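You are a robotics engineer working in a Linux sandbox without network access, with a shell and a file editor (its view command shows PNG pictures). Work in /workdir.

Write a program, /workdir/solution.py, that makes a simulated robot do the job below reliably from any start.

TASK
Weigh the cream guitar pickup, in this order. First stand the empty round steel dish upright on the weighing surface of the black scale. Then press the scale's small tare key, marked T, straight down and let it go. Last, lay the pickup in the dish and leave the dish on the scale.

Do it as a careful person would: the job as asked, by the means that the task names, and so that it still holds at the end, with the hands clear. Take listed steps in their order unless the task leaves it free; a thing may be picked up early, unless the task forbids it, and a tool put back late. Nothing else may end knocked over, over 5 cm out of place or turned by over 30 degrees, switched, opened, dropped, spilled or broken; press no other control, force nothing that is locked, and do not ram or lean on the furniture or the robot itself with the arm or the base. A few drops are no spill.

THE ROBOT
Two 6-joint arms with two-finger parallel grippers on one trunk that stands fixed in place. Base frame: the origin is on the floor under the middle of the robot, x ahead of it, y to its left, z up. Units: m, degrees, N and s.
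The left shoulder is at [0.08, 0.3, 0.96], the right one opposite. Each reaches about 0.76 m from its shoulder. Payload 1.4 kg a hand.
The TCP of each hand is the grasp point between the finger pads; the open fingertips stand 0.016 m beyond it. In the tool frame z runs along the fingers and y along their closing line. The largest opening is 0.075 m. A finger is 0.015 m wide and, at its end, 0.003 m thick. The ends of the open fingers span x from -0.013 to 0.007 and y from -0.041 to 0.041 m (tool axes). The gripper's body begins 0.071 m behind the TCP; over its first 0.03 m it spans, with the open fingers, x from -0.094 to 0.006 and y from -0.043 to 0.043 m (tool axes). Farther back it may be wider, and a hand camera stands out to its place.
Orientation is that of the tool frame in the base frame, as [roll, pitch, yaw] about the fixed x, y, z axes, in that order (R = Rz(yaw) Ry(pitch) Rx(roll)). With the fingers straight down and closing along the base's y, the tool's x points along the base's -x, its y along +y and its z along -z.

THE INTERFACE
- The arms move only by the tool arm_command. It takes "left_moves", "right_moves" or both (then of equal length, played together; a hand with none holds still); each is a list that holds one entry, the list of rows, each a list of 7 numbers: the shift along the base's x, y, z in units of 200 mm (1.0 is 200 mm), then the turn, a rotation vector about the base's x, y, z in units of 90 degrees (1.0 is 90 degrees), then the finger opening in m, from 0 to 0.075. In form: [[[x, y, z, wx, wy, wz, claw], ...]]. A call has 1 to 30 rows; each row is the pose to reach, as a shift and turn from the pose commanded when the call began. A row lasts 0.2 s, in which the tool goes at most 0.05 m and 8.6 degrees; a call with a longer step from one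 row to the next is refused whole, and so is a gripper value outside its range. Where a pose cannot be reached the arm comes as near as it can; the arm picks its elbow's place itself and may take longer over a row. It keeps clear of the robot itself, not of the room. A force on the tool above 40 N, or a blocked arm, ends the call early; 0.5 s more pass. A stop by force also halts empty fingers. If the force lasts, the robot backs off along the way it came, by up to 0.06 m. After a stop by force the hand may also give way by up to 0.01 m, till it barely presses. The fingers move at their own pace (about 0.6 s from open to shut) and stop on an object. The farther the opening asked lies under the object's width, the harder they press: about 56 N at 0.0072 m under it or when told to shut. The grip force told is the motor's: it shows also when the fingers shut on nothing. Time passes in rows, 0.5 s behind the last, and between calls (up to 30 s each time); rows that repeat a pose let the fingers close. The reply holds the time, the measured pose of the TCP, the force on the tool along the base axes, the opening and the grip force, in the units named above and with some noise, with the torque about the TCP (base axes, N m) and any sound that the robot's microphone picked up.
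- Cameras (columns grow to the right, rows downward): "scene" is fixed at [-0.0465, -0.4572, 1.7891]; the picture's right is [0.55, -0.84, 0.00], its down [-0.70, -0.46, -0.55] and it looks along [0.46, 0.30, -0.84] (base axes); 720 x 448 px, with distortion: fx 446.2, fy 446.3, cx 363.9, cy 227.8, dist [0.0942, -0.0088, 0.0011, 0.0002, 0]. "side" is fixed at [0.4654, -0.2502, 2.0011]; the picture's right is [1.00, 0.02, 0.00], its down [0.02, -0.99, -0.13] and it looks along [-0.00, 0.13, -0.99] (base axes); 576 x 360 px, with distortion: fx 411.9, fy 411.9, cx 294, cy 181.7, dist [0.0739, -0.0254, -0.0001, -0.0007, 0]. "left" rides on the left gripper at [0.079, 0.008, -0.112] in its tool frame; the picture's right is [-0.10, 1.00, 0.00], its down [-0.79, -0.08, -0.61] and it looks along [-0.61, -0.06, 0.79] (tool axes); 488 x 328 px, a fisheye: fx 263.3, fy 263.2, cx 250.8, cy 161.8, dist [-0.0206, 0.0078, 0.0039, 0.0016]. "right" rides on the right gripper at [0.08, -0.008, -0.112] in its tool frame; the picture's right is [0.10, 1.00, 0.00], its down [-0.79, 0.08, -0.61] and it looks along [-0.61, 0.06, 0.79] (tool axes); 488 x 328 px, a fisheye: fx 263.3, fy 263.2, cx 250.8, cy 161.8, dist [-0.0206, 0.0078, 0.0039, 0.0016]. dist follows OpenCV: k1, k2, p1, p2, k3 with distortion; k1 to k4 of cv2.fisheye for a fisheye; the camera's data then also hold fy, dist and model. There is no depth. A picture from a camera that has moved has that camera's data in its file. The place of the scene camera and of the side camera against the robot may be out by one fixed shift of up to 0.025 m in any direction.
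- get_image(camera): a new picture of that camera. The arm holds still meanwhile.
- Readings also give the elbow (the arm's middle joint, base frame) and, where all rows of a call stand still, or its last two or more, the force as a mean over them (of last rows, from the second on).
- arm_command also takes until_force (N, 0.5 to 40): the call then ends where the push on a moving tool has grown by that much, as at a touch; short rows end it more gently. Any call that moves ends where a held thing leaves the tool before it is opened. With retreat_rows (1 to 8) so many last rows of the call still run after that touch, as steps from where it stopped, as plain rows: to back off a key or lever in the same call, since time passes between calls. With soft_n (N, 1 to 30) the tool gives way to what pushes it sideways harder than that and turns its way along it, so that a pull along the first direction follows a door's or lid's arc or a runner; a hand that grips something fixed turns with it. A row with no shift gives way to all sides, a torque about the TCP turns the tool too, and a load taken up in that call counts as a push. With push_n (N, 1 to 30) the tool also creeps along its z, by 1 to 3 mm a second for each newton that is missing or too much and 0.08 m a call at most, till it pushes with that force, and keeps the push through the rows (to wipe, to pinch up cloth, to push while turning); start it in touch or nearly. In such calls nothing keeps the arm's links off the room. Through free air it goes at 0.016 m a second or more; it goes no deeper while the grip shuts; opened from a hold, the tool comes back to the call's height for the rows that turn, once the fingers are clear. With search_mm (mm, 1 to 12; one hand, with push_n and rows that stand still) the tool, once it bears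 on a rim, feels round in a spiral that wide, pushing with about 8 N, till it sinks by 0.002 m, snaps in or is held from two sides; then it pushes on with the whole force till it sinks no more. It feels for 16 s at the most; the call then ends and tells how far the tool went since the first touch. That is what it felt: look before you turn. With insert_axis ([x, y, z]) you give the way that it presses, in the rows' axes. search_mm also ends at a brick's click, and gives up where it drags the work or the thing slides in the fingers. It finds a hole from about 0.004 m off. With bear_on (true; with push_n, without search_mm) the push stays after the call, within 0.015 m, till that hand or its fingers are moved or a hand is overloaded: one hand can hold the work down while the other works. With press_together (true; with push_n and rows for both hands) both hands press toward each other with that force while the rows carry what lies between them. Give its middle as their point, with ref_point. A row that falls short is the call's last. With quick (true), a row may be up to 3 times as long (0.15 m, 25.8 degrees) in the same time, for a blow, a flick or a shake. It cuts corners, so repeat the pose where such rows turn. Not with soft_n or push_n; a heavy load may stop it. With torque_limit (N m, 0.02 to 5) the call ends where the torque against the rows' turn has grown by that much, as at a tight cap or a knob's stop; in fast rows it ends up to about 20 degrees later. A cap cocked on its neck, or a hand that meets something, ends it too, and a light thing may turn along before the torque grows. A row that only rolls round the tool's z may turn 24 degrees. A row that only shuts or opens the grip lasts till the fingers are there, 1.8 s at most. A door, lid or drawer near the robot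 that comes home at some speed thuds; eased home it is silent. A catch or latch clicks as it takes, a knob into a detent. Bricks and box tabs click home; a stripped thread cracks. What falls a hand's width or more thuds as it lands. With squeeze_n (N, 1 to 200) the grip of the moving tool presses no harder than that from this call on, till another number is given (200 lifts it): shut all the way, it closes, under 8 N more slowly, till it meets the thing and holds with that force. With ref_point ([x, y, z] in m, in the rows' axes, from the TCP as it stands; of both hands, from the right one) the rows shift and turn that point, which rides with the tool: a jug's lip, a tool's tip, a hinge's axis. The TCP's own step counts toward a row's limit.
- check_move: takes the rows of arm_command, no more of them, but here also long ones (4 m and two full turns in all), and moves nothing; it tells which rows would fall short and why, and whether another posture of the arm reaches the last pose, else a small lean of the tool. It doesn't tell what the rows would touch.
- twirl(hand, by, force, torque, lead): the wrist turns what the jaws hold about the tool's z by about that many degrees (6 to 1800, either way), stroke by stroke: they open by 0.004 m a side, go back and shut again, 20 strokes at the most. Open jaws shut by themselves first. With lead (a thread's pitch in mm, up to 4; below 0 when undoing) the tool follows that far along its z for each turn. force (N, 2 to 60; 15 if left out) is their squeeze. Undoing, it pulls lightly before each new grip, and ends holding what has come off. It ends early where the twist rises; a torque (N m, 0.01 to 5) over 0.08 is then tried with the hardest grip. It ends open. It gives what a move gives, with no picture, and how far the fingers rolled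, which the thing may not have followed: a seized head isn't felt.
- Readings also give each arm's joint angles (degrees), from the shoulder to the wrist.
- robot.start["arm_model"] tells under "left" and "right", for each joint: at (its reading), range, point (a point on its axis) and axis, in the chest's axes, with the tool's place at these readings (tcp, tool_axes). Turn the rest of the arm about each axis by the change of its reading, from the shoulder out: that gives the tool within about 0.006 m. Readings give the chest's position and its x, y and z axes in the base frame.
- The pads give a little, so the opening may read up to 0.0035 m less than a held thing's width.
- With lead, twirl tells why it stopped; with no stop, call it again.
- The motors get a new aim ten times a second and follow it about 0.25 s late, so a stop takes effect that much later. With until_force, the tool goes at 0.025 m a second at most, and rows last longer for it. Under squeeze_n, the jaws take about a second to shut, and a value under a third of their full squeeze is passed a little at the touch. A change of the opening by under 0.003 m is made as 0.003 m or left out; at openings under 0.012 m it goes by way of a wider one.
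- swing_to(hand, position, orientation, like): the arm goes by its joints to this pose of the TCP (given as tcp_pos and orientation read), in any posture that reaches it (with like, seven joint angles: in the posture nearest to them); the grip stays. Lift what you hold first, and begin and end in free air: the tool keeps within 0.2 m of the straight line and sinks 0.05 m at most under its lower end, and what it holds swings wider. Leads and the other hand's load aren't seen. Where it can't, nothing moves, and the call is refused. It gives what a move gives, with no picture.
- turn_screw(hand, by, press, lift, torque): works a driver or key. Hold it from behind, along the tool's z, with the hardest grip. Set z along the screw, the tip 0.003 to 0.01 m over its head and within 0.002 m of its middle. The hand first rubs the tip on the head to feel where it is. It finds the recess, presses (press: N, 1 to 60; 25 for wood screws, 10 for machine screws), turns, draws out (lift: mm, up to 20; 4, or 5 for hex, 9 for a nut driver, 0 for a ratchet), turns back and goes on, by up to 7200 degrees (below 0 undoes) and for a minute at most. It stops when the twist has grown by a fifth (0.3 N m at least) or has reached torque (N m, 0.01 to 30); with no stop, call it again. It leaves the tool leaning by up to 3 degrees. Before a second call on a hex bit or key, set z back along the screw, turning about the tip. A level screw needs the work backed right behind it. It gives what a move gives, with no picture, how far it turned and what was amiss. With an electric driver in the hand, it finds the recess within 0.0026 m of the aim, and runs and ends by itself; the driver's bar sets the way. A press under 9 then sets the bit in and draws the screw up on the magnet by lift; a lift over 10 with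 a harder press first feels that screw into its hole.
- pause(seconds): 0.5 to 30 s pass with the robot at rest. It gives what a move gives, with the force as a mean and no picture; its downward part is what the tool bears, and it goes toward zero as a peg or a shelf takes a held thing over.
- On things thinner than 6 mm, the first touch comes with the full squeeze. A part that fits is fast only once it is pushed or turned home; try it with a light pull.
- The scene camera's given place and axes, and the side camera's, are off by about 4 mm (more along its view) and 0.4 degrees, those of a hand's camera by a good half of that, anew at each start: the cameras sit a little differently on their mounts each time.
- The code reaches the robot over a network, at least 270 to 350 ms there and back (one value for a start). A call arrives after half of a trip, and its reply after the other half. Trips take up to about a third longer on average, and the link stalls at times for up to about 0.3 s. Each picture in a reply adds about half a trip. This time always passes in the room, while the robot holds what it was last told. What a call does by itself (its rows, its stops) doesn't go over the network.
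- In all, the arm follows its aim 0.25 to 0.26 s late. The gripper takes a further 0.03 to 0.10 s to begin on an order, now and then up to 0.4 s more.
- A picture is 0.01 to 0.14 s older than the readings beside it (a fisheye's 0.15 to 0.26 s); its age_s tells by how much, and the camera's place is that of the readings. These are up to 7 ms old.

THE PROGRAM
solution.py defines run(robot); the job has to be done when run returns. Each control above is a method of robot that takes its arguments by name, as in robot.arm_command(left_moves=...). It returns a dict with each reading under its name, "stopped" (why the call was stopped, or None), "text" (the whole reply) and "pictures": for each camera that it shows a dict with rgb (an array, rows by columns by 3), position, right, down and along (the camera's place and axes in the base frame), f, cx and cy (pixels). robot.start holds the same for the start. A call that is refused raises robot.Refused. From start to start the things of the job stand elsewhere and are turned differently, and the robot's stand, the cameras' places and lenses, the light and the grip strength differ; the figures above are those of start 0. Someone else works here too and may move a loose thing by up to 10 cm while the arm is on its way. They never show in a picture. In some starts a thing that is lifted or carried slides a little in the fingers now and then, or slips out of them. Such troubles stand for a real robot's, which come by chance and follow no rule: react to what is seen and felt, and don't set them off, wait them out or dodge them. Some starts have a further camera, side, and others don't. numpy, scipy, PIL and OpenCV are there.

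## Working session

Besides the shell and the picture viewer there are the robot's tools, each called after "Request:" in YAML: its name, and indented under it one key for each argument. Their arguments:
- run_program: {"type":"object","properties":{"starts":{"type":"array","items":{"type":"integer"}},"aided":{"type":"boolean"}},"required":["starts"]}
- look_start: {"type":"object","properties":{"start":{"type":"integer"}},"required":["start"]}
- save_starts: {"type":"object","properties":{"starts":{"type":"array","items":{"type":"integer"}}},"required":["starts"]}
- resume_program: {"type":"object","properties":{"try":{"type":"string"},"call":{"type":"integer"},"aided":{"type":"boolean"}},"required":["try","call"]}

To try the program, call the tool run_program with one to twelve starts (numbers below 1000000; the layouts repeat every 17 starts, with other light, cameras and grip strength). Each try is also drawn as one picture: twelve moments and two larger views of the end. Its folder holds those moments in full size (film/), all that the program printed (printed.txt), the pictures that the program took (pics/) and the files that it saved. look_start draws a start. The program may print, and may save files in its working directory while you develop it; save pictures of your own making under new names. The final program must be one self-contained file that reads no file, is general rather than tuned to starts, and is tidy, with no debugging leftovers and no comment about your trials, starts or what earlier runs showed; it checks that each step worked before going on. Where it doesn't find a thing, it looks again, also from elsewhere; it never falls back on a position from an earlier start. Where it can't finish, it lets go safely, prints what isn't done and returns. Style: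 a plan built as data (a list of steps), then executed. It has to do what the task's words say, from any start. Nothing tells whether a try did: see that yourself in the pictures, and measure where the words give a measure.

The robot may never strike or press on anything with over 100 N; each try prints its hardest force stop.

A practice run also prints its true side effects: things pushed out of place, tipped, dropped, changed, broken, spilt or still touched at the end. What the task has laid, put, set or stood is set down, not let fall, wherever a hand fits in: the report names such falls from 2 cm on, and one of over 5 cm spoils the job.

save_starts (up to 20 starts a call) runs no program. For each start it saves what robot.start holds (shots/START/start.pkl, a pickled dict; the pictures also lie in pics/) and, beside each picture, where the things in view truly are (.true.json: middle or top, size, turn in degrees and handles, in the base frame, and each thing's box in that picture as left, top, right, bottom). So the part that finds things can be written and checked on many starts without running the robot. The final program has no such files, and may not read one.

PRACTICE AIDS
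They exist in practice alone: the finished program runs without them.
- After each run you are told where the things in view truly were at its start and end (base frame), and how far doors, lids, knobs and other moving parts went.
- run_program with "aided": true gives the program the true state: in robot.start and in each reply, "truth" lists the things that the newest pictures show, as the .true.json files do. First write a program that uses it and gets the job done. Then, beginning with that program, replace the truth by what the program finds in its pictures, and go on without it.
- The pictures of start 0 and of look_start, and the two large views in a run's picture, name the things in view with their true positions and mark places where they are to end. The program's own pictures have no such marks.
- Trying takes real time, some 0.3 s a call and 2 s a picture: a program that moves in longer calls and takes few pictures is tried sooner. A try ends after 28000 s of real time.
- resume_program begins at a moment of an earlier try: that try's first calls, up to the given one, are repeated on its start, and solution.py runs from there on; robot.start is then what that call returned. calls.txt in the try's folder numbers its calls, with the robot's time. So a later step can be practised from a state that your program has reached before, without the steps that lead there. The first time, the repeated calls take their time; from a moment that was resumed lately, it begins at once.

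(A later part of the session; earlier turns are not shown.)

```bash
    """Poses drawn back, half upward and half along the fingers, till they are that much higher."""
    way = UP - poses.R[..., 2]
    return poses.shifted(way * height / way[..., 2:])


class Planner:
    """Picks tool poses from candidates. A strain of 0 is comfortable; from 1 on a pose is impossible."""

    def __init__(self, arm, room):
        self.arm, self.room = arm, room

    def strain(self, poses, opening, margin, ignore=(), load=None):
        """How near poses come to the arm's limits or to things; load is the points of a held thing."""
        joints, spare = self.arm.solve(poses)
        strain = np.maximum(1 - spare / 5, 0)
        able = strain < 1
        hand = hand_points(opening) if load is None else np.vstack([hand_points(opening), load])
        wrist = self.arm.chain.forward(joints[able] * [1, 1, 1, 1, 1, 0]).carry(lattice(WRIST))
        margins = margin + 0.04 * np.linalg.norm(np.vstack([hand, lattice(WRIST)]), axis=-1)
        points = np.concatenate([poses.take(able).carry(hand), wrist], axis=-2)
        strain[able] = np.hypot(strain[able], self.room.crowding(points, margins, ignore))
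        return strain

    def approach_strain(self, poses, *args):
        """The worst strain on the way down to poses."""
        strain = self.strain(poses, *args)
        for share in (1, 0.6, 0.3):
            able = strain < 1
            strain[able] = np.maximum(strain[able], self.strain(raised(poses.take(able), share * HOVER), *args))
        return strain

    @staticmethod
    def cost(strain, dislike=0.0):
        return np.where(strain < 0.8, 8 * strain ** 2 + dislike, np.inf)

    @staticmethod
    def best(poses, costs):
        return poses.take(costs.argmin()), costs.min()

    @staticmethod
    def feasible(choice, what):
        """The pose of a (pose, cost) pair, if it can be taken at all."""
        if np.isinf(choice[1]):
            raise Trouble(f"there is no way to {what}")
        return choice[0]

    def facing(self, point):
        return turn(UP, self.arm.chain.bearing(point))

    def travel(self, goal, ignore=(), load=None):
        """Go to a pose by the joints, arched as much as is needed to stay clear."""
        arm = self.arm
        start, end = arm.aim - arm.trim, arm.solve(goal)[0]
        direct = arm.calibration.tool(start + SHARES * (end - start), arm.calibration.state)
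        arches = np.array([0, 0.02, 0.04, 0.07])
        ways = [raised(direct, arch * np.sin(np.pi * SHARES)) for arch in arches]
        strains = [np.mean(self.strain(way, arm.opening, 0.025, ignore, load) ** 4) ** 0.25 for way in ways]
        step, trim = (0.025, np.zeros(6)) if load is None else (0.015, arm.trim)
        arm.follow(ways[np.argmin(strains + arches)], step, trim)

    def waiting_pose(self):
        return Pose(WAITING_PLACE, self.facing(WAITING_PLACE) @ leaning(15))

    def viewpoint(self, target, roll):
        """A pose, rolled about as asked, from which the target shows clear of the fingers."""
        tilt, side, rolls, distance, short = grid(range(0, 50, 5), (-20, -10, 0, 10, 20),
                                                  roll + np.arange(-45, 46, 15), (0.23, 0.26), (0, 0.05, 0.12))
        facing, mount = self.facing(target), self.arm.calibration.given_mount
        R = facing @ leaning(tilt, side, rolls)
        sight = mount.R @ unit([0, -0.33, 1])
        poses = Pose(target - short[:, None] * facing[:, 0] - apply(R, mount.p + distance[:, None] * sight), R)
        dislike = 3 * (1 + apply(R, sight)[:, 2]) + np.abs(rolls - roll) / 60 + np.abs(side) / 100 + short * 30
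        costs = self.cost(self.strain(poses, WIDE_OPEN, 0.03), dislike)
        return self.feasible(self.best(poses, costs), "look there")

    def dish_hand(self, dish, hold):
        """The best tool pose for the dish to be at a pose with this hold, whichever way it is turned; its cost."""
        yaws = np.arange(-90, 91, 10.0)
        poses = dish @ standing(0, 0, 0, self.arm.chain.bearing(dish.p) - dish.yaw + yaws) @ hold
        strain = self.approach_strain(poses, GRIPS["dish"].opening, 0.006, ["dish"])
        return self.best(poses, self.cost(strain, np.abs(yaws) / 90))

    def dish_grasp(self, dish, goal):
        """A pinch of the dish's wall that serves both where it stands and where it is to go; its cost."""
        wall = np.array([-DISH_WALL[0], 0, DISH_WALL[1]]) + 0.007 * leaning(DISH_FLARE)[:, 2]
        choices = []
        for roll, lean, extra in zip(*grid((-90, 90), (10, 20, 28, 35), (0, 4, 8))):
            hold = Pose(wall, turn(Y_AXIS, -DISH_FLARE - extra) @ turn(UP, roll) @ leaning(lean))
            (grasp, here), (_, there) = self.dish_hand(dish, hold), self.dish_hand(goal, hold)
            choices.append((grasp, here + there + abs(lean - 20) / 40 + extra / 4))
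        return min(choices, key=lambda choice: choice[1])

    def key_hand(self, key):
        """The best tool pose that sets the tip of the shut fingers on the key; its cost."""
        tilt, roll = grid(range(14, 45, 3), range(-45, 46, 15))
        poses = tip_at(key, self.facing(key) @ turn(UP, roll) @ leaning(tilt))
        strain = self.approach_strain(poses, 0, 0.008, ["scale"])
        return self.best(poses, self.cost(strain, tilt / 20 + np.abs(roll) / 60))

    def pickup_hand(self, dish, hold):
        """The best tool pose for the pickup to lie in the dish with this hold; its cost."""
        ahead, aside, yaw, tip = grid((-0.012, -0.006, 0, 0.006), (-0.008, 0, 0.008), range(-90, 91, 15),
                                      (-3, 0, 3, 6, 9))
        facing = self.facing(dish.p)
        lift = DISH_INSIDE + PICKUP_TABS * np.abs(np.sin(np.radians(tip)))
        poses = Pose(dish.p + np.stack([ahead, aside, lift], -1) @ facing.T,
                     facing @ turn(UP, yaw) @ turn(Y_AXIS, -tip)) @ hold
        strain = self.approach_strain(poses, 2 * PICKUP_HALF[1] + GRIPS["pickup"].release, 0.004, ["pickup"])
        dislike = np.hypot(ahead, aside) / 0.015 + np.abs(yaw) / 120 + np.abs(tip) / 6
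        return self.best(poses, self.cost(strain, dislike))

    def pickup_grasp(self, pickup, dish):
        """A grip across the pickup that serves both where it lies and in the dish; its cost."""
        opening = GRIPS["pickup"].opening
        flip, skew, cant = grid((0, 180), (-14, -7, 0, 7, 14), (-10, -5, 0, 5, 10))
        lift = UP * (opening / 2 * np.abs(np.sin(np.radians(cant))))[:, None]
        choices = []
        for lean, back in zip(*grid((10, 20, 28, 34, 40, 44), (0, 0.007, 0.014))):
            hold = tip_at(np.array([-back, 0, PICKUP_GRIP_HEIGHT]), leaning(lean))
            poses = pickup @ Pose(lift, turn(UP, flip + skew) @ turn(X_AXIS, cant)) @ hold
            dislike = (skew / 10) ** 2 + (cant / 6) ** 2 + back / 0.015 + abs(lean - 20) / 30
            grasp, here = self.best(poses, self.cost(self.approach_strain(poses, opening, 0.002, ["pickup"]), dislike))
            choices.append((grasp, here if np.isinf(here) else here + self.pickup_hand(dish, hold)[1]))
        return min(choices, key=lambda choice: choice[1])

    def pickup_slide(self, pickup):
        """The opening, and the first and last tool pose, to slide the pickup by its top to the bench's front."""
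        tilt, yaw, back = grid(range(22, 48, 4), range(-40, 41, 10), (0, 0.004, 0.008))
        facing = self.facing(pickup.p)
        poses = tip_at(pickup.at(UP * PICKUP_HEIGHT) - back[:, None] * facing[:, 0],
                       facing @ turn(UP, yaw) @ leaning(tilt))
        across = np.abs(poses.R[:, :, 1] @ pickup.R[:, 1])
        costs = self.cost(self.approach_strain(poses, 0.04, 0.006, ["pickup"]), across + tilt / 40 + back / 0.008)
        first = self.feasible(self.best(poses, costs), "reach the pickup")
        opening = 0.02 / max(across[costs.argmin()], 0.5)

        corners = self.room.poses["scale"].carry(SCALE_POINTS)
        place = np.array([corners[:, 0].min() + 0.06, min(pickup.p[1], corners[:, 1].min() - 0.1), pickup.p[2]])
        yaws = pickup.yaw + np.arange(-80, 81, 10)
        poses = standing(*place, yaws) @ pickup.inverse() @ first
        askew = np.abs(wrapped(yaws - self.arm.chain.bearing(place), 180))
        costs = self.cost(self.approach_strain(poses, opening, 0.012, ["pickup"]), askew / 30)
        return opening, first, self.feasible(self.best(poses, costs), "slide the pickup")
E
cat > p6_eyes.py <<'E'


# ---------------------------------------------------------------- finding things

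class Eyes:
    """Finds things with the cameras and keeps the room's record of them."""

    def __init__(self, robot, arm, room, planner):
        self.robot, self.arm, self.room, self.planner = robot, arm, room, planner
        self.fixed_views = {name: View(picture) for name, picture in robot.start["pictures"].items()
                            if name in FIXED_CAMERAS}
        self.scale_seen = False  # in the newest view
        self.shows_weight = None  # on the display in the newest view; None where it could not be read
        arm.calibration.learn_mount(View(robot.start["pictures"][HAND]), arm.gap)

    def picture(self, camera):
        return self.robot.get_image(camera=camera)["pictures"][camera]

    def view(self):
        """What the hand's camera shows past the fingers."""
        view = View(self.picture(HAND), self.arm.camera)
        for part in hand_parts(self.arm.gap):
            view.hide(self.arm.pose.carry(part))
        return view

    def look(self):
        """A view that also improves the calibration if it shows the scale."""
        self.arm.calibration.forget(Calibration.SLACK, 0)
        view = self.view()
        self.scale_seen, self.shows_weight = False, None
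        if "scale" in self.room.poses:
            self.sight_scale(view, self.room.poses["scale"].at(DISPLAY_MIDDLE), 0.03)
        return view

    def sight_scale(self, view, middle, half):
        """Measure the scale if its display lies within a square of the view, toward the robot."""
        calibration, room, past = self.arm.calibration, self.room, copy.deepcopy(view)
        if "dish" in room.poses:
            past.hide(room.poses["dish"].carry(DISH_POINTS))
        hits = [hit for pattern in (SCALE, LADEN_SCALE) for hit in pattern.find(past, middle, half, room.bench)
                if hit[0] > THINGS["scale"].least_score and abs(hit[1].yaw) < 90]
        for _, guess in sorted(hits, key=lambda hit: -hit[0])[:2]:
            if calibration.learn_scale(past, self.arm.joints, guess):
                scale = calibration.scale(calibration.state)
                room.bench, view.pose = scale.p[2], self.arm.camera
                room.put("scale", scale)
                self.scale_seen, self.shows_weight = True, display_shows_weight(view, scale)
                return

    def spot(self, name, view, near, half):
        """The pose of a thing if the view shows it within a square round a point, else None."""
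        thing, room = THINGS[name], self.room
        if name == "scale":
            if not self.scale_seen:
                self.sight_scale(view, near, half + 0.05)
            return room.poses["scale"] if self.scale_seen else None
        levels = {room.support(name, point) for point in area(near, half, half / 3, 0).reshape(-1, 3)}
        hits = [hit for z in levels for hit in thing.finder.find(view, near, half, z)
                if room.support(name, hit[1].p) == z]
        score, pose = max(hits, key=lambda hit: hit[0], default=(0, None))
        if score < thing.least_score:
            return None
        room.put(name, pose)
        return pose

    def measure(self, name, view, expected):
        """The exact pose of a thing that should be at about the expected one."""
        thing = THINGS[name]

        def poses(rows):
            return expected @ offset(rows * thing.play)

        row, score = maximise(lambda rows: thing.finder.score(view, poses(rows)) - 0.002 * (rows * rows).sum(-1),
                              np.zeros(6), np.ones(6), rounds=14, tries=200)
        if score < 0.9 * thing.least_score:
            self.room.seen.discard(name)
            raise Trouble(f"the {name} is not where it was")
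        return poses(row)

    def suggestions(self, name):
        """Places that the fixed cameras suggest; those that they agree on come first."""
        thing = THINGS[name]
        hits = [(score / thing.least_score, pose.p) for view in self.fixed_views.values()
                for score, pose in thing.finder.find(view, BENCH_MIDDLE, BENCH_HALF[1], self.room.bench)
                if box_distance(pose.p - BENCH_MIDDLE, BENCH_HALF) < 0]
        rated = [(sum(other ** 4 for other, at in hits if flat_distance(at, place) < 0.06), place)
                 for _, place in hits]
        places = []
        for _, place in sorted(rated, key=lambda pair: -pair[0]):
            if all(flat_distance(place, earlier) > 0.06 for earlier in places):
                places.append(place)
        return places[:3]

    def places(self, name):
        """Where to look for a thing: where it was, where the fixed cameras suggest, then all over the bench."""
        yield from [self.room.poses[name].p] if name in self.room.poses else self.suggestions(name)[:1]
        self.planner.travel(self.planner.waiting_pose())
        self.fixed_views = {camera: View(self.picture(camera)) for camera in self.fixed_views}
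        yield from self.suggestions(name)
        for y in np.linspace(-0.75, 0.75, 5) * BENCH_HALF[1]:
            yield BENCH_MIDDLE + y * Y_AXIS

    def look_at(self, place, roll=0):
        self.arm.opening = WIDE_OPEN
        self.planner.travel(self.planner.viewpoint(np.append(place[:2], self.room.support("pickup", place)), roll))
        return self.look()

    def locate(self, name):
        """Find a thing and measure it from a good viewpoint."""
        self.room.seen.discard(name)
        for place in self.places(name):
            for _ in range(3):
                pose = self.spot(name, self.look_at(place), place, 0.13)
                if pose is None:
                    break
                if flat_distance(pose.p, place) < 0.05:
                    return pose
                place = pose.p
        self.room.seen.discard(name)
        raise Trouble(f"the {name} is nowhere to be seen")
E
cat > p7_steps.py <<'E'


# ---------------------------------------------------------------- the job

Load = namedtuple("Load", "name hold origin")  # hold: the tool's pose on the thing; origin: where it gripped


class Job:
    """The steps of the job, the checks that they are done, and the handling that they share."""

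    EASY_GRASP = 4  # a pickup whose grasp costs more is first slid to a better place

    def __init__(self, robot):
        self.arm, self.room = Arm(robot), Room()
        self.planner = Planner(self.arm, self.room)
        self.eyes = Eyes(robot, self.arm, self.room, self.planner)
        self.load = None
        self.calibrated = self.tared = False

    def approach(self, name, pose, opening):
        """Go to just above a pose at a thing, by way of another look; returns the pose as that corrects it."""
        self.arm.opening = opening
        self.planner.travel(raised(pose, HOVER))
        expected = self.room.poses[name]
        self.room.poses[name] = self.eyes.measure(name, self.eyes.look(), expected)
        pose = self.room.poses[name] @ expected.inverse() @ pose
        self.arm.settle(raised(pose, 0.022))
        self.room.seen.discard(name)
        return pose

    def holding(self):
        grip = GRIPS[self.load.name]
        return grip.least_gap < self.arm.gap < grip.most_gap

    def check_grip(self):
        if not self.holding():
            raise Trouble(f"the fingers do not hold the {self.load.name}")

    def take(self, name, grasp):
        """Grip a thing with this tool pose and lift it."""
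        arm, room = self.arm, self.room
        grasp = self.approach(name, grasp, GRIPS[name].opening)
        if arm.settle(grasp, tries=2) > 0.006:
            raise Trouble(f"the fingers do not get round the {name}")
        self.load = Load(name, room.poses[name].inverse() @ arm.pose, arm.pose)
        arm.grip(0.0)
        self.check_grip()
        arm.settle(raised(arm.pose, max(room.bench + CARRY - room.poses[name].p[2], 0.02)), 0.004)
        self.check_grip()

    def set_down(self, rest):
        """Lower the load till its support bears it, with the tool at about this pose, and let go."""
        arm = self.arm
        arm.settle(raised(rest, 0.012), 0.003)
        self.check_grip()
        arm.move(rest.shifted(-UP * 0.004), 0.003, np.zeros(6))
        for _ in range(5):
            if not arm.lower(0.004):
                break
        self.let_go()

    def let_go(self):
        arm, (name, hold, _) = self.arm, self.load
        arm.relax()
        arm.grip(min(arm.gap + GRIPS[name].release, WIDE_OPEN))
        self.room.poses[name], self.load = arm.pose @ hold.inverse(), None
        self.back_off()

    def back_off(self):
        self.arm.relax()
        self.arm.move(raised(self.arm.goal, HOVER))

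    def recover(self):
        """After a trouble: put back what the hand still holds, and get the fingers clear."""
        if self.load is None:
            if self.arm.pose.p[2] < self.room.bench + 0.08:
                self.back_off()
        elif self.holding():
            self.arm.move(raised(self.load.origin, HOVER))
            self.set_down(self.load.origin)
        else:
            self.let_go()

    def dish_hold(self):
        """Measure how the dish hangs in the fingers; the dish's x is taken to point away from them."""
        self.check_grip()
        tool = self.arm.pose
        hold = self.eyes.measure("dish", self.eyes.view(), tool @ self.load.hold.inverse()).inverse() @ tool
        self.load = self.load._replace(hold=standing(0, 0, 0, angle_about(UP, -hold.p, X_AXIS)) @ hold)
        return self.load.hold

    def slide_pickup(self):
        """Set the fingertips on the pickup and draw it to where it can be gripped."""
        opening, first, last = self.planner.pickup_slide(self.room.poses["pickup"])
        first = self.approach("pickup", first, opening)
        self.arm.settle(raised(first, 0.008))
        self.arm.move(first.shifted(-UP * SLIDE_PRESS), 0.005)
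        self.arm.move(last.shifted(-UP * SLIDE_PRESS), 0.008)
        self.back_off()
        self.room.poses["pickup"] = last @ first.inverse() @ self.room.poses["pickup"]

    def survey(self):
        """Find the scale, calibrate the arm on it from three sides, and find the pickup, which is in the way."""
        arm = self.arm
        arm.move(arm.goal.shifted(UP * max(BENCH_HEIGHT + 0.095 - arm.goal.p[2], 0)), 0.025)
        self.planner.travel(self.planner.waiting_pose())
        scale = self.eyes.locate("scale")
        for roll in (-70, 70):
            self.eyes.look_at(scale.at(DISPLAY_MIDDLE / 2), roll)
        self.eyes.locate("pickup")
        self.calibrated = True

    def move_dish(self):
        arm, planner = self.arm, self.planner
        dish = self.eyes.locate("dish")
        if self.dish_on_scale():
            return
        self.tared = self.tared and self.pickup_in_dish()
        pan = self.room.poses["scale"].at(PAN_MIDDLE)
        goal = standing(*pan - DISH_SETBACK * planner.facing(pan)[:, 0], 0)
        self.take("dish", planner.feasible(planner.dish_grasp(dish, goal), "take the dish"))
        hold = self.dish_hold()
        above = planner.feasible(planner.dish_hand(goal, hold), "set the dish down").shifted(UP * (CARRY - SCALE_HEIGHT))
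        arm.follow(between(arm.goal @ hold.inverse(), above @ hold.inverse()) @ hold, 0.015)
        arm.settle(above, 0.004)
        self.set_down(planner.feasible(planner.dish_hand(goal, self.dish_hold()), "set the dish down"))
        self.eyes.locate("dish")

    def press_key(self):
        arm, room, planner, eyes = self.arm, self.room, self.planner, self.eyes
        eyes.locate("scale")
        press = planner.feasible(planner.key_hand(room.poses["scale"].at(KEY_TOP)), "reach the key")
        arm.opening = 0.0
        planner.travel(raised(press, HOVER))
        arm.settle(press.shifted(UP * 0.025))
        view = eyes.look()
        if not eyes.scale_seen:
            raise Trouble("the scale is not where it was")
        eyes.measure("dish", view, room.poses["dish"])
        press = tip_at(room.poses["scale"].at(KEY_TOP), press.R)
        arm.settle(press.shifted(UP * 0.015))
        arm.settle(press.shifted(UP * 0.007))
        for _ in range(8):
            arm.lower(0.004)
            clicked = "click" in arm.reading["text"]
            if clicked:
                break
        arm.move(press.shifted(UP * 0.025))
        eyes.locate("scale")
        self.tared = clicked if eyes.shows_weight is None else not eyes.shows_weight

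    def move_pickup(self):
        planner, room = self.planner, self.room
        for slides_left in (2, 1, 0):
            pickup = self.eyes.locate("pickup")
            if self.pickup_in_dish():
                return
            choice = planner.pickup_grasp(pickup, room.poses["dish"])
            if choice[1] < self.EASY_GRASP or not slides_left:
                break
            self.slide_pickup()
        self.take("pickup", planner.feasible(choice, "take the pickup"))
        hold = self.load.hold
        if hold.R[0, 2] < 0:
            hold = standing(0, 0, 0, 180) @ hold
        rest = planner.feasible(planner.pickup_hand(room.poses["dish"], hold), "lay the pickup down")
        planner.travel(raised(rest, HOVER), ["pickup"], hold.inverse().carry(PICKUP_POINTS))
        self.arm.settle(raised(rest, HOVER), 0.004)
        expected = room.poses["dish"]
        self.set_down(rest.shifted(self.eyes.measure("dish", self.eyes.view(), expected).p - expected.p))
        self.eyes.locate("dish")
        self.eyes.locate("pickup")

    def withdraw(self):
        self.planner.travel(self.planner.waiting_pose())

    def surveyed(self):
        return self.calibrated

    def dish_on_scale(self):
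        poses = self.room.poses
        return "dish" in self.room.seen and flat_distance(poses["dish"].p, poses["scale"].at(PAN_MIDDLE)) < 0.02

    def scale_tared(self):
        return self.tared

    def pickup_in_dish(self):
        return "pickup" in self.room.seen and self.room.in_dish(self.room.poses["pickup"].p)

    def hand_clear(self):
        return flat_distance(self.arm.pose.p, WAITING_PLACE) < 0.04


Step = namedtuple("Step", "name act done tries")
PLAN = [
    Step("find the scale and the pickup", Job.survey, Job.surveyed, 3),
    Step("stand the dish on the scale", Job.move_dish, Job.dish_on_scale, 8),
    Step("press the tare key", Job.press_key, Job.scale_tared, 5),
    Step("lay the pickup in the dish", Job.move_pickup, Job.pickup_in_dish, 8),
    Step("take the hand away", Job.withdraw, Job.hand_clear, 3),
]


def attempt(job, name, *actions):
    """Carry out actions one after another; tells whether that went without trouble."""
    try:
        for action in actions:
            action(job)
        return True
    except Trouble as trouble:
        print(f"Trying to {name}: {trouble}.")
        return False


def run(robot):
    """Always work on the first step that is not done, so that one which has come undone is done again."""
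    job = Job(robot)
    tries = dict.fromkeys(PLAN, 0)
    while left := [step for step in PLAN if not step.done(job)]:
        step = left[0]
        if tries[step] == step.tries:
            attempt(job, "get clear", Job.recover, Job.withdraw)
            print("Not done:", "; ".join(step.name for step in PLAN if not step.done(job)))
            return
        tries[step] += 1
        if not attempt(job, step.name, step.act):
            attempt(job, "get clear", Job.recover)
    print("Done: the pickup lies in the dish on the tared scale.")
E
cat >> p3_calibration.py <<'E'


def display_shows_weight(view, scale):
    """Whether the text is as wide as several digits and not a lone 0; None if the view does not show it."""
    down, along = np.meshgrid(np.linspace(-0.75, 0.75, 14), np.linspace(-0.85, 0.85, 35))
    uv = view.project(scale.at(DISPLAY_MIDDLE + np.stack([down, along, 0 * down], -1) * np.append(DISPLAY_HALF, 0)))
    if not view.sees(uv).all():
        return None
    ink, outer = sample(view.grey, uv).std(1), np.abs(along[:, 0]) > 0.62
    return bool(ink[outer].mean() > 0.5 * ink[~outer].mean())
E
python3 - <<'E'
s=open('/workdir/dev/debug.py').read()
s=s.replace('''extra = [l for l in r["text"].split("\\n") if not l.startswith(("left", "right", "chest", "time", "truth")) and l.strip()]''','''extra = [l for l in r["text"].split("\\n") if not l.startswith(("left_", "right_", "chest", "time", "truth")) and l.strip()]''')
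s=s.replace('''d{_mm(rows[-1][:3] * .2)} p{_mm(arm.pose.p)}''','''g{_mm(arm.goal.p)} e{_mm(arm.pose.p - arm.goal.p)} a{apart(arm.pose, arm.goal)[1]:.1f}''')
s=s.replace('''_say(f" settle {out} err {_mm(arm.pose.p - goal.p)} {to_rotvec(arm.pose.R @ goal.R.T)} q {arm.joints}")''','''_say(f" settle {out*1e3:.1f} trim {arm.trim} q {arm.joints}")''')
s=s.replace('''_say(f"LOOK #{eyes.robot.n} scale_seen {eyes.scale_seen} q''','''_say(f"LOOK #{eyes.robot.n} scale_seen {eyes.scale_seen} weight {eyes.shows_weight} q''')
s=s.replace('''    _REC.append(dict(n=eyes.robot.n''','''    _REC.pop(); _view(eyes, view)
def _view(eyes, view):
    c = eyes.arm.calibration
    _REC.append(dict(n=eyes.robot.n''')
a=s.index('def _near'); b=s.index('_wrap(Arm, "command"')
s=s[:a]+'''def _near(eyes, out, name, view, pose):
    _say(f"MEASURE #{eyes.robot.n} {name} score {float(THINGS[name].finder.score(view, out)):.2f} {_mm(out.p)} tilt {out.tilt:.1f} vs expected {_mm(out.p - pose.p)} {to_rotvec(out.R @ pose.R.T)}", _err(name, out, eyes.room))
'''+s[b:]
s=s.replace('_wrap(Eyes, "dish_near", _near)','_wrap(Eyes, "measure", _near); _wrap(Eyes, "view", _view)')
s=s.replace('''for _n in [n for n in vars(Job) if not n.startswith("_") and callable(vars(Job)[n])]:
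    _enter(_n)''','''for _n in "approach take set_down let_go recover slide_pickup survey move_dish press_key move_pickup withdraw".split():
    _enter(_n)
PLAN = [s._replace(act=getattr(Job, s.act.__name__)) for s in PLAN]''')
open('/workdir/dev/debug.py','w').write(s)
E
cat > t_plan.py <<'E'
import time,sys,os,pickle,types
exec(''.join(open(f).read() for f in ('p1_head.py','p2_vision.py','p3_calibration.py','p4_arm.py','p5_room.py')))
import kin
np.set_printoptions(linewidth=220,suppress=True,precision=0)
def desc(pl,pose):
    q,sp=pl.arm.solve(pose); z=pl.facing(pose.p).T@pose.R[:,2]
    return f'f{np.degrees(np.arctan2(z[0],-z[2])):3.0f} s{np.degrees(np.arcsin(z[1])):3.0f} r{q[5]:4.0f} sp{sp:2.0f}'
def pick(pl,pk,goal):
    g,c=pl.pickup_grasp(pk,goal); line=f' | pick c{c:.1f} '
    if c<np.inf:
        hold=pk.inverse()@g
        if hold.R[0,2]<0: hold=standing(0,0,0,180)@hold
        p2,c2=pl.pickup_hand(goal,hold); line+=f'{desc(pl,g)} {hold.p*1e3} -> {desc(pl,p2)} c{c2:.1f}'
    return c,line
for s in range(17):
    d,T=kin.load(s); arm=Arm(types.SimpleNamespace(start=d)); room=Room(); pl=Planner(arm,room)
    pan=np.array(T['bench scale pan']['top']); room.put('scale',standing(pan[0]-.018,pan[1],.9,0))
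    lows=[pl.viewpoint(room.poses['scale'].at(DISPLAY_MIDDLE/2),r).carry(hand_points(.075))[:,2].min() for r in (0,-70,70)]
    room.put('dish',standing(*T['steel parts dish']['centre'][:2],.9,0)); P=T['cream humbucker pickup']; room.put('pickup',standing(*P['centre'][:2],.9,P['yaw']))
    lows+=[pl.viewpoint(room.poses[n].p,0).carry(hand_points(.075))[:,2].min() for n in ('dish','pickup')]
    goal=standing(pan[0],pan[1],.918,0); t0=time.time(); aim=goal.shifted(-DISH_SETBACK*pl.facing(pan)[:,0])
    g,c=pl.dish_grasp(room.poses['dish'],aim); 
    dish=room.poses['dish']; hold=dish.inverse()@g; hold=standing(0,0,0,angle_about(UP,-hold.p,X_AXIS))@hold
    p2,c2=pl.dish_hand(aim,hold)
    line=f'{s:2d} dish c{c:.1f} {desc(pl,g)} -> {desc(pl,p2)}'
    room.put('dish',goal)
    k,c=pl.key_hand(room.poses['scale'].at(KEY_TOP)); line+=f' | key {desc(pl,k)}'
    pk=room.poses['pickup']; c,l=pick(pl,pk,goal); line+=l
    line+=f' low {min(lows)*1e3-900:.0f} {time.time()-t0:.1f}s'
    if c>3:
        try:
            o,a,b=pl.pickup_slide(pk); p2=b@a.inverse()@pk; room.put('pickup',p2)
            line+=f'\n      slide {o*1e3:.0f} {desc(pl,a)} -> {desc(pl,b)} {p2.p*1e3} turn {wrapped(p2.yaw-pk.yaw):.0f}'+pick(pl,p2,goal)[1]
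        except Trouble as e: line+=f'\n      {e}'
    print(line,flush=True)
E
./build.sh; python3 t_plan.py
```

```text
1388 /workdir/solution.py
 0 dish c1.7 f 18 s-35 r 101 sp17 -> f 34 s-20 r  58 sp 9 | key f 26 s -0 r   0 sp 9 | pick c6.7 f 39 s 24 r -45 sp11 [-21.   6.  24.] -> f 45 s -2 r -12 sp 5 c0.4 low 63 0.6s
      slide 40 f 42 s-21 r  26 sp 9 -> f 25 s-40 r  67 sp13 [ 540. -170.  900.] turn -30 | pick c2.2 f 42 s 13 r -17 sp24 [-8.  0. 19.] -> f 47 s  0 r   0 sp 6 c0.9
 1 dish c0.9 f 21 s-32 r  84 sp12 -> f 34 s-16 r  47 sp 8 | key f 26 s  0 r   0 sp10 | pick cinf  low 63 0.6s
      slide 40 f 46 s  0 r   0 sp 7 -> f 21 s 42 r -74 sp12 [ 540. -210.  900.] turn 70 | pick c1.8 f 42 s-16 r  21 sp24 [-8.  0. 19.] -> f 47 s -0 r   0 sp 6 c0.5
 2 dish c0.0 f 14 s-20 r  92 sp20 -> f 14 s-20 r  92 sp11 | key f 14 s  0 r  -0 sp10 | pick c4.9 f 34 s-30 r  52 sp16 [-21.  -4.  21.] -> f 44 s  9 r  -4 sp16 c0.0 low 75 1.2s
      slide 40 f 44 s 14 r -17 sp20 -> f 24 s 41 r -69 sp15 [ 540. -323.  900.] turn 40 | pick c1.0 f 39 s -9 r  12 sp24 [-6. -0. 19.] -> f 40 s  0 r  -0 sp12 c0.0
 3 dish c0.9 f 14 s 35 r-100 sp15 -> f 34 s 16 r -47 sp 7 | key f 26 s  0 r   0 sp10 | pick c4.8 f 16 s 42 r -87 sp12 [-7.  3. 21.] -> f 47 s -2 r  -3 sp 6 c0.6 low 63 1.0s
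      slide 40 f 22 s  0 r   0 sp12 -> f 17 s 14 r -40 sp 9 [ 540. -194.  900.] turn 40 | pick c1.8 f 32 s-32 r  48 sp19 [-8.  0. 19.] -> f 47 s -0 r   0 sp 6 c0.5
 4 dish c0.1 f 14 s-20 r  92 sp13 -> f 18 s-17 r  79 sp10 | key f 17 s -0 r   0 sp11 | pick c1.0 f 39 s -8 r  12 sp27 [-6.  0. 19.] -> f 40 s -0 r   0 sp 9 c0.0 low 75 1.6s
 5 dish c0.8 f 14 s-35 r 100 sp18 -> f 34 s-16 r  47 sp 8 | key f 26 s  0 r  -0 sp11 | pick c2.2 f 34 s-30 r  44 sp 7 [-15.   0.  19.] -> f 44 s -0 r  -0 sp 6 c0.4 low 64 0.9s
 6 dish c0.9 f 21 s-32 r  84 sp13 -> f 34 s-16 r  47 sp 8 | key f 26 s  0 r   0 sp11 | pick cinf  low 64 0.5s
      slide 40 f 46 s  0 r   0 sp 4 -> f 24 s-40 r  68 sp13 [ 540. -171.  900.] turn -60 | pick c1.8 f 44 s  3 r  -4 sp25 [-8.  0. 19.] -> f 47 s -0 r   0 sp 6 c0.5
 7 dish c0.4 f 14 s-28 r  97 sp21 -> f 24 s-21 r  69 sp10 | key f 20 s  0 r   0 sp11 | pick c1.1 f 39 s  9 r -13 sp20 [-6.  0. 19.] -> f 40 s -0 r   0 sp 6 c0.1 low 70 1.1s
 8 dish c0.5 f 24 s-21 r  69 sp 9 -> f 19 s-25 r  82 sp10 | key f 17 s -0 r  -0 sp10 | pick c1.0 f 37 s 16 r -24 sp 8 [-6.  0. 19.] -> f 40 s -0 r  -0 sp 8 c0.0 low 79 1.0s
 9 dish c0.4 f 14 s-28 r  97 sp21 -> f 24 s-21 r  69 sp11 | key f 17 s -0 r   0 sp 9 | pick c1.0 f 39 s  8 r -11 sp26 [-6.  0. 19.] -> f 40 s -0 r   0 sp 7 c0.0 low 71 1.2s
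10 dish c0.1 f 14 s-20 r  92 sp15 -> f 18 s-17 r  79 sp11 | key f 14 s  0 r  -0 sp 9 | pick c1.0 f 36 s 18 r -28 sp23 [-6.  0. 19.] -> f 40 s -0 r  -0 sp10 c0.0 low 76 1.3s
11 dish c0.8 f 14 s-35 r 100 sp18 -> f 34 s-16 r  47 sp 8 | key f 26 s  0 r   0 sp10 | pick c1.8 f 44 s -6 r   8 sp21 [-8.  0. 19.] -> f 47 s -0 r   0 sp 6 c0.5 low 62 0.9s
12 dish c1.7 f 18 s-35 r  99 sp14 -> f 34 s-20 r  58 sp 9 | key f 26 s  0 r  -0 sp 9 | pick c2.2 f 41 s-17 r  22 sp20 [-8. -0. 19.] -> f 47 s  0 r  -0 sp 6 c0.9 low 64 1.0s
13 dish c0.9 f 21 s-32 r  84 sp13 -> f 34 s-16 r  47 sp 8 | key f 26 s  0 r  -0 sp11 | pick c5.2 f 41 s-19 r  31 sp 5 [-20.  -7.  21.] -> f 44 s  3 r   3 sp 6 c0.1 low 63 0.8s
      slide 35 f 46 s  7 r  -8 sp 6 -> f 28 s 38 r -61 sp15 [ 540. -172.  900.] turn 50 | pick c1.8 f 44 s  2 r  -3 sp25 [-8.  0. 19.] -> f 47 s -0 r  -0 sp 7 c0.5
14 dish c0.6 f 24 s-21 r  69 sp10 -> f 24 s-21 r  69 sp10 | key f 20 s  0 r   0 sp11 | pick cinf  low 70 0.4s
      slide 40 f 34 s  0 r   0 sp 7 -> f 19 s-29 r  62 sp13 [ 540. -247.  900.] turn -60 | pick c1.1 f 37 s 17 r -25 sp22 [-6.  0. 19.] -> f 40 s -0 r   0 sp 7 c0.0
15 dish c0.9 f 21 s-32 r  84 sp13 -> f 34 s-16 r  47 sp 8 | key f 26 s  0 r   0 sp11 | pick c2.3 f 44 s  0 r  -0 sp 5 [-22.   0.  19.] -> f 44 s -0 r   0 sp 7 c0.0 low 63 0.6s
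16 dish c2.9 f 22 s 35 r-100 sp18 -> f 37 s 18 r -59 sp 7 | key f 32 s  0 r  -0 sp10 | pick cinf  low 66 0.4s
      slide 40 f 46 s  0 r  -0 sp 7 -> f 33 s-34 r  49 sp13 [ 596. -285.  900.] turn -50 | pick c2.9 f 37 s 26 r -36 sp16 [-8.  0. 19.] -> f 53 s -0 r  -0 sp 4 c1.6
```

Request:
run_program:
  starts: [4,14,16,12]
  aided: true

```text
start 4: the program ran to its end; ended at 399 s after 167 calls; force stops 0; side effects: none; picture: runs/010_start4/film.png
truly, at the start (base frame, m): steel parts dish middle [0.614, -0.358, 0.921], turned 29.0 degrees; bench scale pan top [0.572, -0.02, 0.918], turned -90.0 degrees; bench scale tare button middle [0.468, -0.075, 0.919], slid to -0.0 (shut 0.0, open 0.002); cream humbucker pickup middle [0.501, -0.218, 0.909], turned 178.0 degrees; parts dish top [0.614, -0.358, 0.914], turned 29.0 degrees; bench scale middle [0.554, -0.02, 0.909], turned -90.0 degrees
truly, at the end (base frame, m): steel parts dish middle [0.566, -0.02, 0.939], turned 62.0 degrees; bench scale pan top [0.572, -0.02, 0.918], turned -90.0 degrees; bench scale tare button middle [0.468, -0.075, 0.919], slid to -0.0 (shut 0.0, open 0.002); cream humbucker pickup middle [0.501, -0.218, 0.909], turned 178.0 degrees; parts dish top [0.566, -0.02, 0.932], turned 62.0 degrees; bench scale middle [0.554, -0.02, 0.909], turned -90.0 degrees; amber control knob middle [0.795, -0.362, 0.993], turned -180.0 degrees; black control knob middle [0.794, -0.265, 0.993], turned -180.0 degrees; third second parts cabinet drawer middle [0.813, -0.361, 1.002], slid to 0.0 (shut 0.0, open 0.125); second second parts cabinet drawer middle [0.813, -0.361, 1.075], slid to 0.0 (shut 0.0, open 0.125); third left parts cabinet drawer middle [0.813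, -0.264, 1.002], slid to 0.0 (shut 0.0, open 0.125); second left parts cabinet drawer middle [0.813, -0.264, 1.075], slid to 0.0 (shut 0.0, open 0.125); bottom second parts cabinet drawer middle [0.813, -0.361, 0.929], slid to 0.0 (shut 0.0, open 0.125); third third parts cabinet drawer middle [0.813, -0.458, 1.002], slid to 0.0 (shut 0.0, open 0.125); second third parts cabinet drawer middle [0.813, -0.458, 1.075], slid to 0.0 (shut 0.0, open 0.125); top second parts cabinet drawer middle [0.813, -0.361, 1.148], slid to 0.0 (shut 0.0, open 0.125)
truly, parts that move: bench scale tare button slides from 0 (shut) to 2 (open) mm: -0 at the start, -0 to -0 on the way, -0 at the end; third second parts cabinet drawer slides from 0 (shut) to 125 (open) mm: 0 at the start, 0 to 0 on the way, 0 at the end; second second parts cabinet drawer slides from 0 (shut) to 125 (open) mm: 0 at the start, 0 to 0 on the way, 0 at the end; third left parts cabinet drawer slides from 0 (shut) to 125 (open) mm: 0 at the start, 0 to 0 on the way, 0 at the end; second left parts cabinet drawer slides from 0 (shut) to 125 (open) mm: 0 at the start, 0 to 0 on the way, 0 at the end; bottom second parts cabinet drawer slides from 0 (shut) to 125 (open) mm: 0 at the start, 0 to 0 on the way, 0 at the end; third third parts cabinet drawer slides from 0 (shut) to 125 (open) mm: 0 at the start, 0 to 0 on the way, 0 at the end; bottom left parts cabinet drawer slides from 0 (shut) to 125 (open) mm: 0 at the start, 0 to 0 on the way, 0 at the end
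Trying to press the tare key: the scale is nowhere to be seen.
Trying to press the tare key: the scale is nowhere to be seen.
Trying to press the tare key: the scale is nowhere to be seen.
Trying to press the tare key: the scale is nowhere to be seen.
Trying to press the tare key: the scale is nowhere to be seen.
Not done: press the tare key; lay the pickup in the dish

start 14: the program ran to its end; ended at 183 s after 93 calls; force stops 0; side effects: none; picture: runs/010_start14/film.png
truly, at the start (base frame, m): steel parts dish middle [0.628, -0.487, 0.921], turned 10.0 degrees; bench scale pan top [0.608, -0.062, 0.918], turned -90.0 degrees; bench scale tare button middle [0.504, -0.117, 0.919], slid to -0.0 (shut 0.0, open 0.002); cream humbucker pickup middle [0.628, -0.232, 0.909], turned -87.0 degrees; parts dish top [0.628, -0.487, 0.914], turned 10.0 degrees; bench scale middle [0.59, -0.062, 0.909], turned -90.0 degrees
truly, at the end (base frame, m): steel parts dish middle [0.613, -0.062, 0.939], turned 39.0 degrees; bench scale pan top [0.608, -0.062, 0.918], turned -90.0 degrees; bench scale tare button middle [0.504, -0.117, 0.919], slid to -0.0 (shut 0.0, open 0.002); cream humbucker pickup middle [0.628, -0.232, 0.909], turned -87.0 degrees; parts dish top [0.613, -0.062, 0.932], turned 39.0 degrees; bench scale middle [0.59, -0.062, 0.909], turned -90.0 degrees; potentiometer middle [0.794, -0.362, 1.073], turned 180.0 degrees; amber control knob middle [0.795, -0.362, 0.993], turned -180.0 degrees; potentiometer middle [0.794, -0.265, 1.073], turned 180.0 degrees; black control knob middle [0.794, -0.265, 0.993], turned -180.0 degrees; third second parts cabinet drawer middle [0.813, -0.361, 1.002], slid to 0.0 (shut 0.0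, open 0.125); second second parts cabinet drawer middle [0.813, -0.361, 1.075], slid to 0.0 (shut 0.0, open 0.125); third left parts cabinet drawer middle [0.813, -0.264, 1.002], slid to 0.0 (shut 0.0, open 0.125); second left parts cabinet drawer middle [0.813, -0.264, 1.075], slid to 0.0 (shut 0.0, open 0.125); bottom second parts cabinet drawer middle [0.813, -0.361, 0.929], slid to 0.0 (shut 0.0, open 0.125); third third parts cabinet drawer middle [0.813, -0.458, 1.002], slid to 0.0 (shut 0.0, open 0.125)
truly, parts that move: bench scale tare button slides from 0 (shut) to 2 (open) mm: -0 at the start, -0 to -0 on the way, -0 at the end; third second parts cabinet drawer slides from 0 (shut) to 125 (open) mm: 0 at the start, 0 to 0 on the way, 0 at the end; second second parts cabinet drawer slides from 0 (shut) to 125 (open) mm: 0 at the start, 0 to 0 on the way, 0 at the end; third left parts cabinet drawer slides from 0 (shut) to 125 (open) mm: 0 at the start, 0 to 0 on the way, 0 at the end; bottom second parts cabinet drawer slides from 0 (shut) to 125 (open) mm: 0 at the start, 0 to 0 on the way, 0 at the end; second left parts cabinet drawer slides from 0 (shut) to 125 (open) mm: 0 at the start, 0 to 0 on the way, 0 at the end; third third parts cabinet drawer slides from 0 (shut) to 125 (open) mm: 0 at the start, 0 to 0 on the way, 0 at the end; bottom left parts cabinet drawer slides from 0 (shut) to 125 (open) mm: 0 at the start, 0 to 0 on the way, 0 at the end
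Trying to press the tare key: the dish is not where it was.
Trying to press the tare key: the dish is not where it was.
Trying to press the tare key: the dish is not where it was.
Trying to press the tare key: the dish is not where it was.
Trying to press the tare key: the dish is not where it was.
Not done: press the tare key; lay the pickup in the dish

start 16: the program ran to its end; ended at 417 s after 209 calls; force stops 0; side effects: none; picture: runs/010_start16/film.png
truly, at the start (base frame, m): steel parts dish middle [0.57, -0.362, 0.921], turned -96.0 degrees; bench scale pan top [0.664, -0.02, 0.918], turned -90.0 degrees; bench scale tare button middle [0.56, -0.075, 0.919], slid to -0.0 (shut 0.0, open 0.002); cream humbucker pickup middle [0.693, -0.285, 0.909], turned 90.0 degrees; parts dish top [0.57, -0.362, 0.914], turned -96.0 degrees; bench scale middle [0.646, -0.02, 0.909], turned -90.0 degrees
truly, at the end (base frame, m): steel parts dish middle [0.521, -0.384, 0.921], turned -102.0 degrees; bench scale pan top [0.664, -0.02, 0.918], turned -90.0 degrees; bench scale tare button middle [0.56, -0.075, 0.919], slid to -0.0 (shut 0.0, open 0.002); cream humbucker pickup middle [0.693, -0.285, 0.909], turned 90.0 degrees; parts dish top [0.521, -0.384, 0.914], turned -102.0 degrees; bench scale middle [0.646, -0.02, 0.909], turned -90.0 degrees; third second parts cabinet drawer middle [0.813, -0.361, 1.002], slid to 0.0 (shut 0.0, open 0.125); second second parts cabinet drawer middle [0.813, -0.361, 1.075], slid to 0.0 (shut 0.0, open 0.125); third left parts cabinet drawer middle [0.813, -0.264, 1.002], slid to 0.0 (shut 0.0, open 0.125); bottom second parts cabinet drawer middle [0.813, -0.361, 0.929], slid to 0.0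 (shut 0.0, open 0.125); second left parts cabinet drawer middle [0.813, -0.264, 1.075], slid to 0.0 (shut 0.0, open 0.125); third third parts cabinet drawer middle [0.813, -0.458, 1.002], slid to 0.0 (shut 0.0, open 0.125); second third parts cabinet drawer middle [0.813, -0.458, 1.075], slid to 0.0 (shut 0.0, open 0.125); top second parts cabinet drawer middle [0.813, -0.361, 1.148], slid to 0.0 (shut 0.0, open 0.125); bottom left parts cabinet drawer middle [0.813, -0.264, 0.929], slid to 0.0 (shut 0.0, open 0.125); bottom third parts cabinet drawer middle [0.813, -0.458, 0.929], slid to 0.0 (shut 0.0, open 0.125)
truly, parts that move: bench scale tare button slides from 0 (shut) to 2 (open) mm: -0 at the start, -0 to -0 on the way, -0 at the end; third second parts cabinet drawer slides from 0 (shut) to 125 (open) mm: 0 at the start, 0 to 0 on the way, 0 at the end; second second parts cabinet drawer slides from 0 (shut) to 125 (open) mm: 0 at the start, 0 to 0 on the way, 0 at the end; third left parts cabinet drawer slides from 0 (shut) to 125 (open) mm: 0 at the start, 0 to 0 on the way, 0 at the end; bottom second parts cabinet drawer slides from 0 (shut) to 125 (open) mm: 0 at the start, 0 to 0 on the way, 0 at the end; second left parts cabinet drawer slides from 0 (shut) to 125 (open) mm: 0 at the start, 0 to 0 on the way, 0 at the end; third third parts cabinet drawer slides from 0 (shut) to 125 (open) mm: 0 at the start, 0 to 0 on the way, 0 at the end; bottom left parts cabinet drawer slides from 0 (shut) to 125 (open) mm: 0 at the start, 0 to 0 on the way, 0 at the end
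Trying to stand the dish on the scale: there is no way to set the dish down.
Trying to stand the dish on the scale: there is no way to set the dish down.
Trying to stand the dish on the scale: there is no way to set the dish down.
Trying to stand the dish on the scale: there is no way to set the dish down.
Trying to stand the dish on the scale: there is no way to set the dish down.
Trying to stand the dish on the scale: there is no way to set the dish down.
Trying to stand the dish on the scale: there is no way to set the dish down.
Trying to stand the dish on the scale: there is no way to set the dish down.
Not done: stand the dish on the scale; press the tare key; lay the pickup in the dish

start 12: the program ran to its end; ended at 192 s after 93 calls; force stops 0; side effects: none; picture: runs/010_start12/film.png
truly, at the start (base frame, m): steel parts dish middle [0.612, -0.409, 0.921], turned 99.0 degrees; bench scale pan top [0.608, 0.031, 0.918], turned -90.0 degrees; bench scale tare button middle [0.504, -0.024, 0.919], slid to -0.0 (shut 0.0, open 0.002); cream humbucker pickup middle [0.586, -0.236, 0.909], turned -18.0 degrees; parts dish top [0.612, -0.409, 0.914], turned 99.0 degrees; bench scale middle [0.59, 0.031, 0.909], turned -90.0 degrees
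truly, at the end (base frame, m): steel parts dish middle [0.6, 0.029, 0.939], turned 173.0 degrees; bench scale pan top [0.608, 0.031, 0.918], turned -90.0 degrees; bench scale tare button middle [0.504, -0.024, 0.919], slid to -0.0 (shut 0.0, open 0.002); cream humbucker pickup middle [0.612, 0.036, 0.941], turned 30.0 degrees; parts dish top [0.6, 0.029, 0.932], turned 173.0 degrees; bench scale middle [0.59, 0.031, 0.909], turned -90.0 degrees; amber control knob middle [0.795, -0.362, 0.993], turned -180.0 degrees; potentiometer middle [0.794, -0.362, 1.073], turned 180.0 degrees; potentiometer middle [0.794, -0.265, 1.073], turned 180.0 degrees; black control knob middle [0.794, -0.265, 0.993], turned -180.0 degrees; third second parts cabinet drawer middle [0.813, -0.361, 1.002], slid to 0.0 (shut 0.0, open 0.125); second second parts cabinet drawer middle [0.813, -0.361, 1.075], slid to 0.0 (shut 0.0, open 0.125); third left parts cabinet drawer middle [0.813, -0.264, 1.002], slid to 0.0 (shut 0.0, open 0.125); second left parts cabinet drawer middle [0.813, -0.264, 1.075], slid to 0.0 (shut 0.0, open 0.125); spare bridge post middle [0.812, -0.435, 0.995], turned 180.0 degrees; bottom second parts cabinet drawer middle [0.813, -0.361, 0.929], slid to 0.0 (shut 0.0, open 0.125)
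truly, parts that move: bench scale tare button slides from 0 (shut) to 2 (open) mm: -0 at the start, -0 to 1.8 on the way, -0 at the end; third second parts cabinet drawer slides from 0 (shut) to 125 (open) mm: 0 at the start, 0 to 0 on the way, 0 at the end; second second parts cabinet drawer slides from 0 (shut) to 125 (open) mm: 0 at the start, 0 to 0 on the way, 0 at the end; third left parts cabinet drawer slides from 0 (shut) to 125 (open) mm: 0 at the start, 0 to 0 on the way, 0 at the end; bottom second parts cabinet drawer slides from 0 (shut) to 125 (open) mm: 0 at the start, 0 to 0 on the way, 0 at the end; second left parts cabinet drawer slides from 0 (shut) to 125 (open) mm: 0 at the start, 0 to 0 on the way, 0 at the end; bottom left parts cabinet drawer slides from 0 (shut) to 125 (open) mm: 0 at the start, 0 to 0 on the way, 0 at the end; top left parts cabinet drawer slides from 0 (shut) to 125 (open) mm: 0 at the start, 0 to 0 on the way, 0 at the end
Done: the pickup lies in the dish on the tared scale.
```

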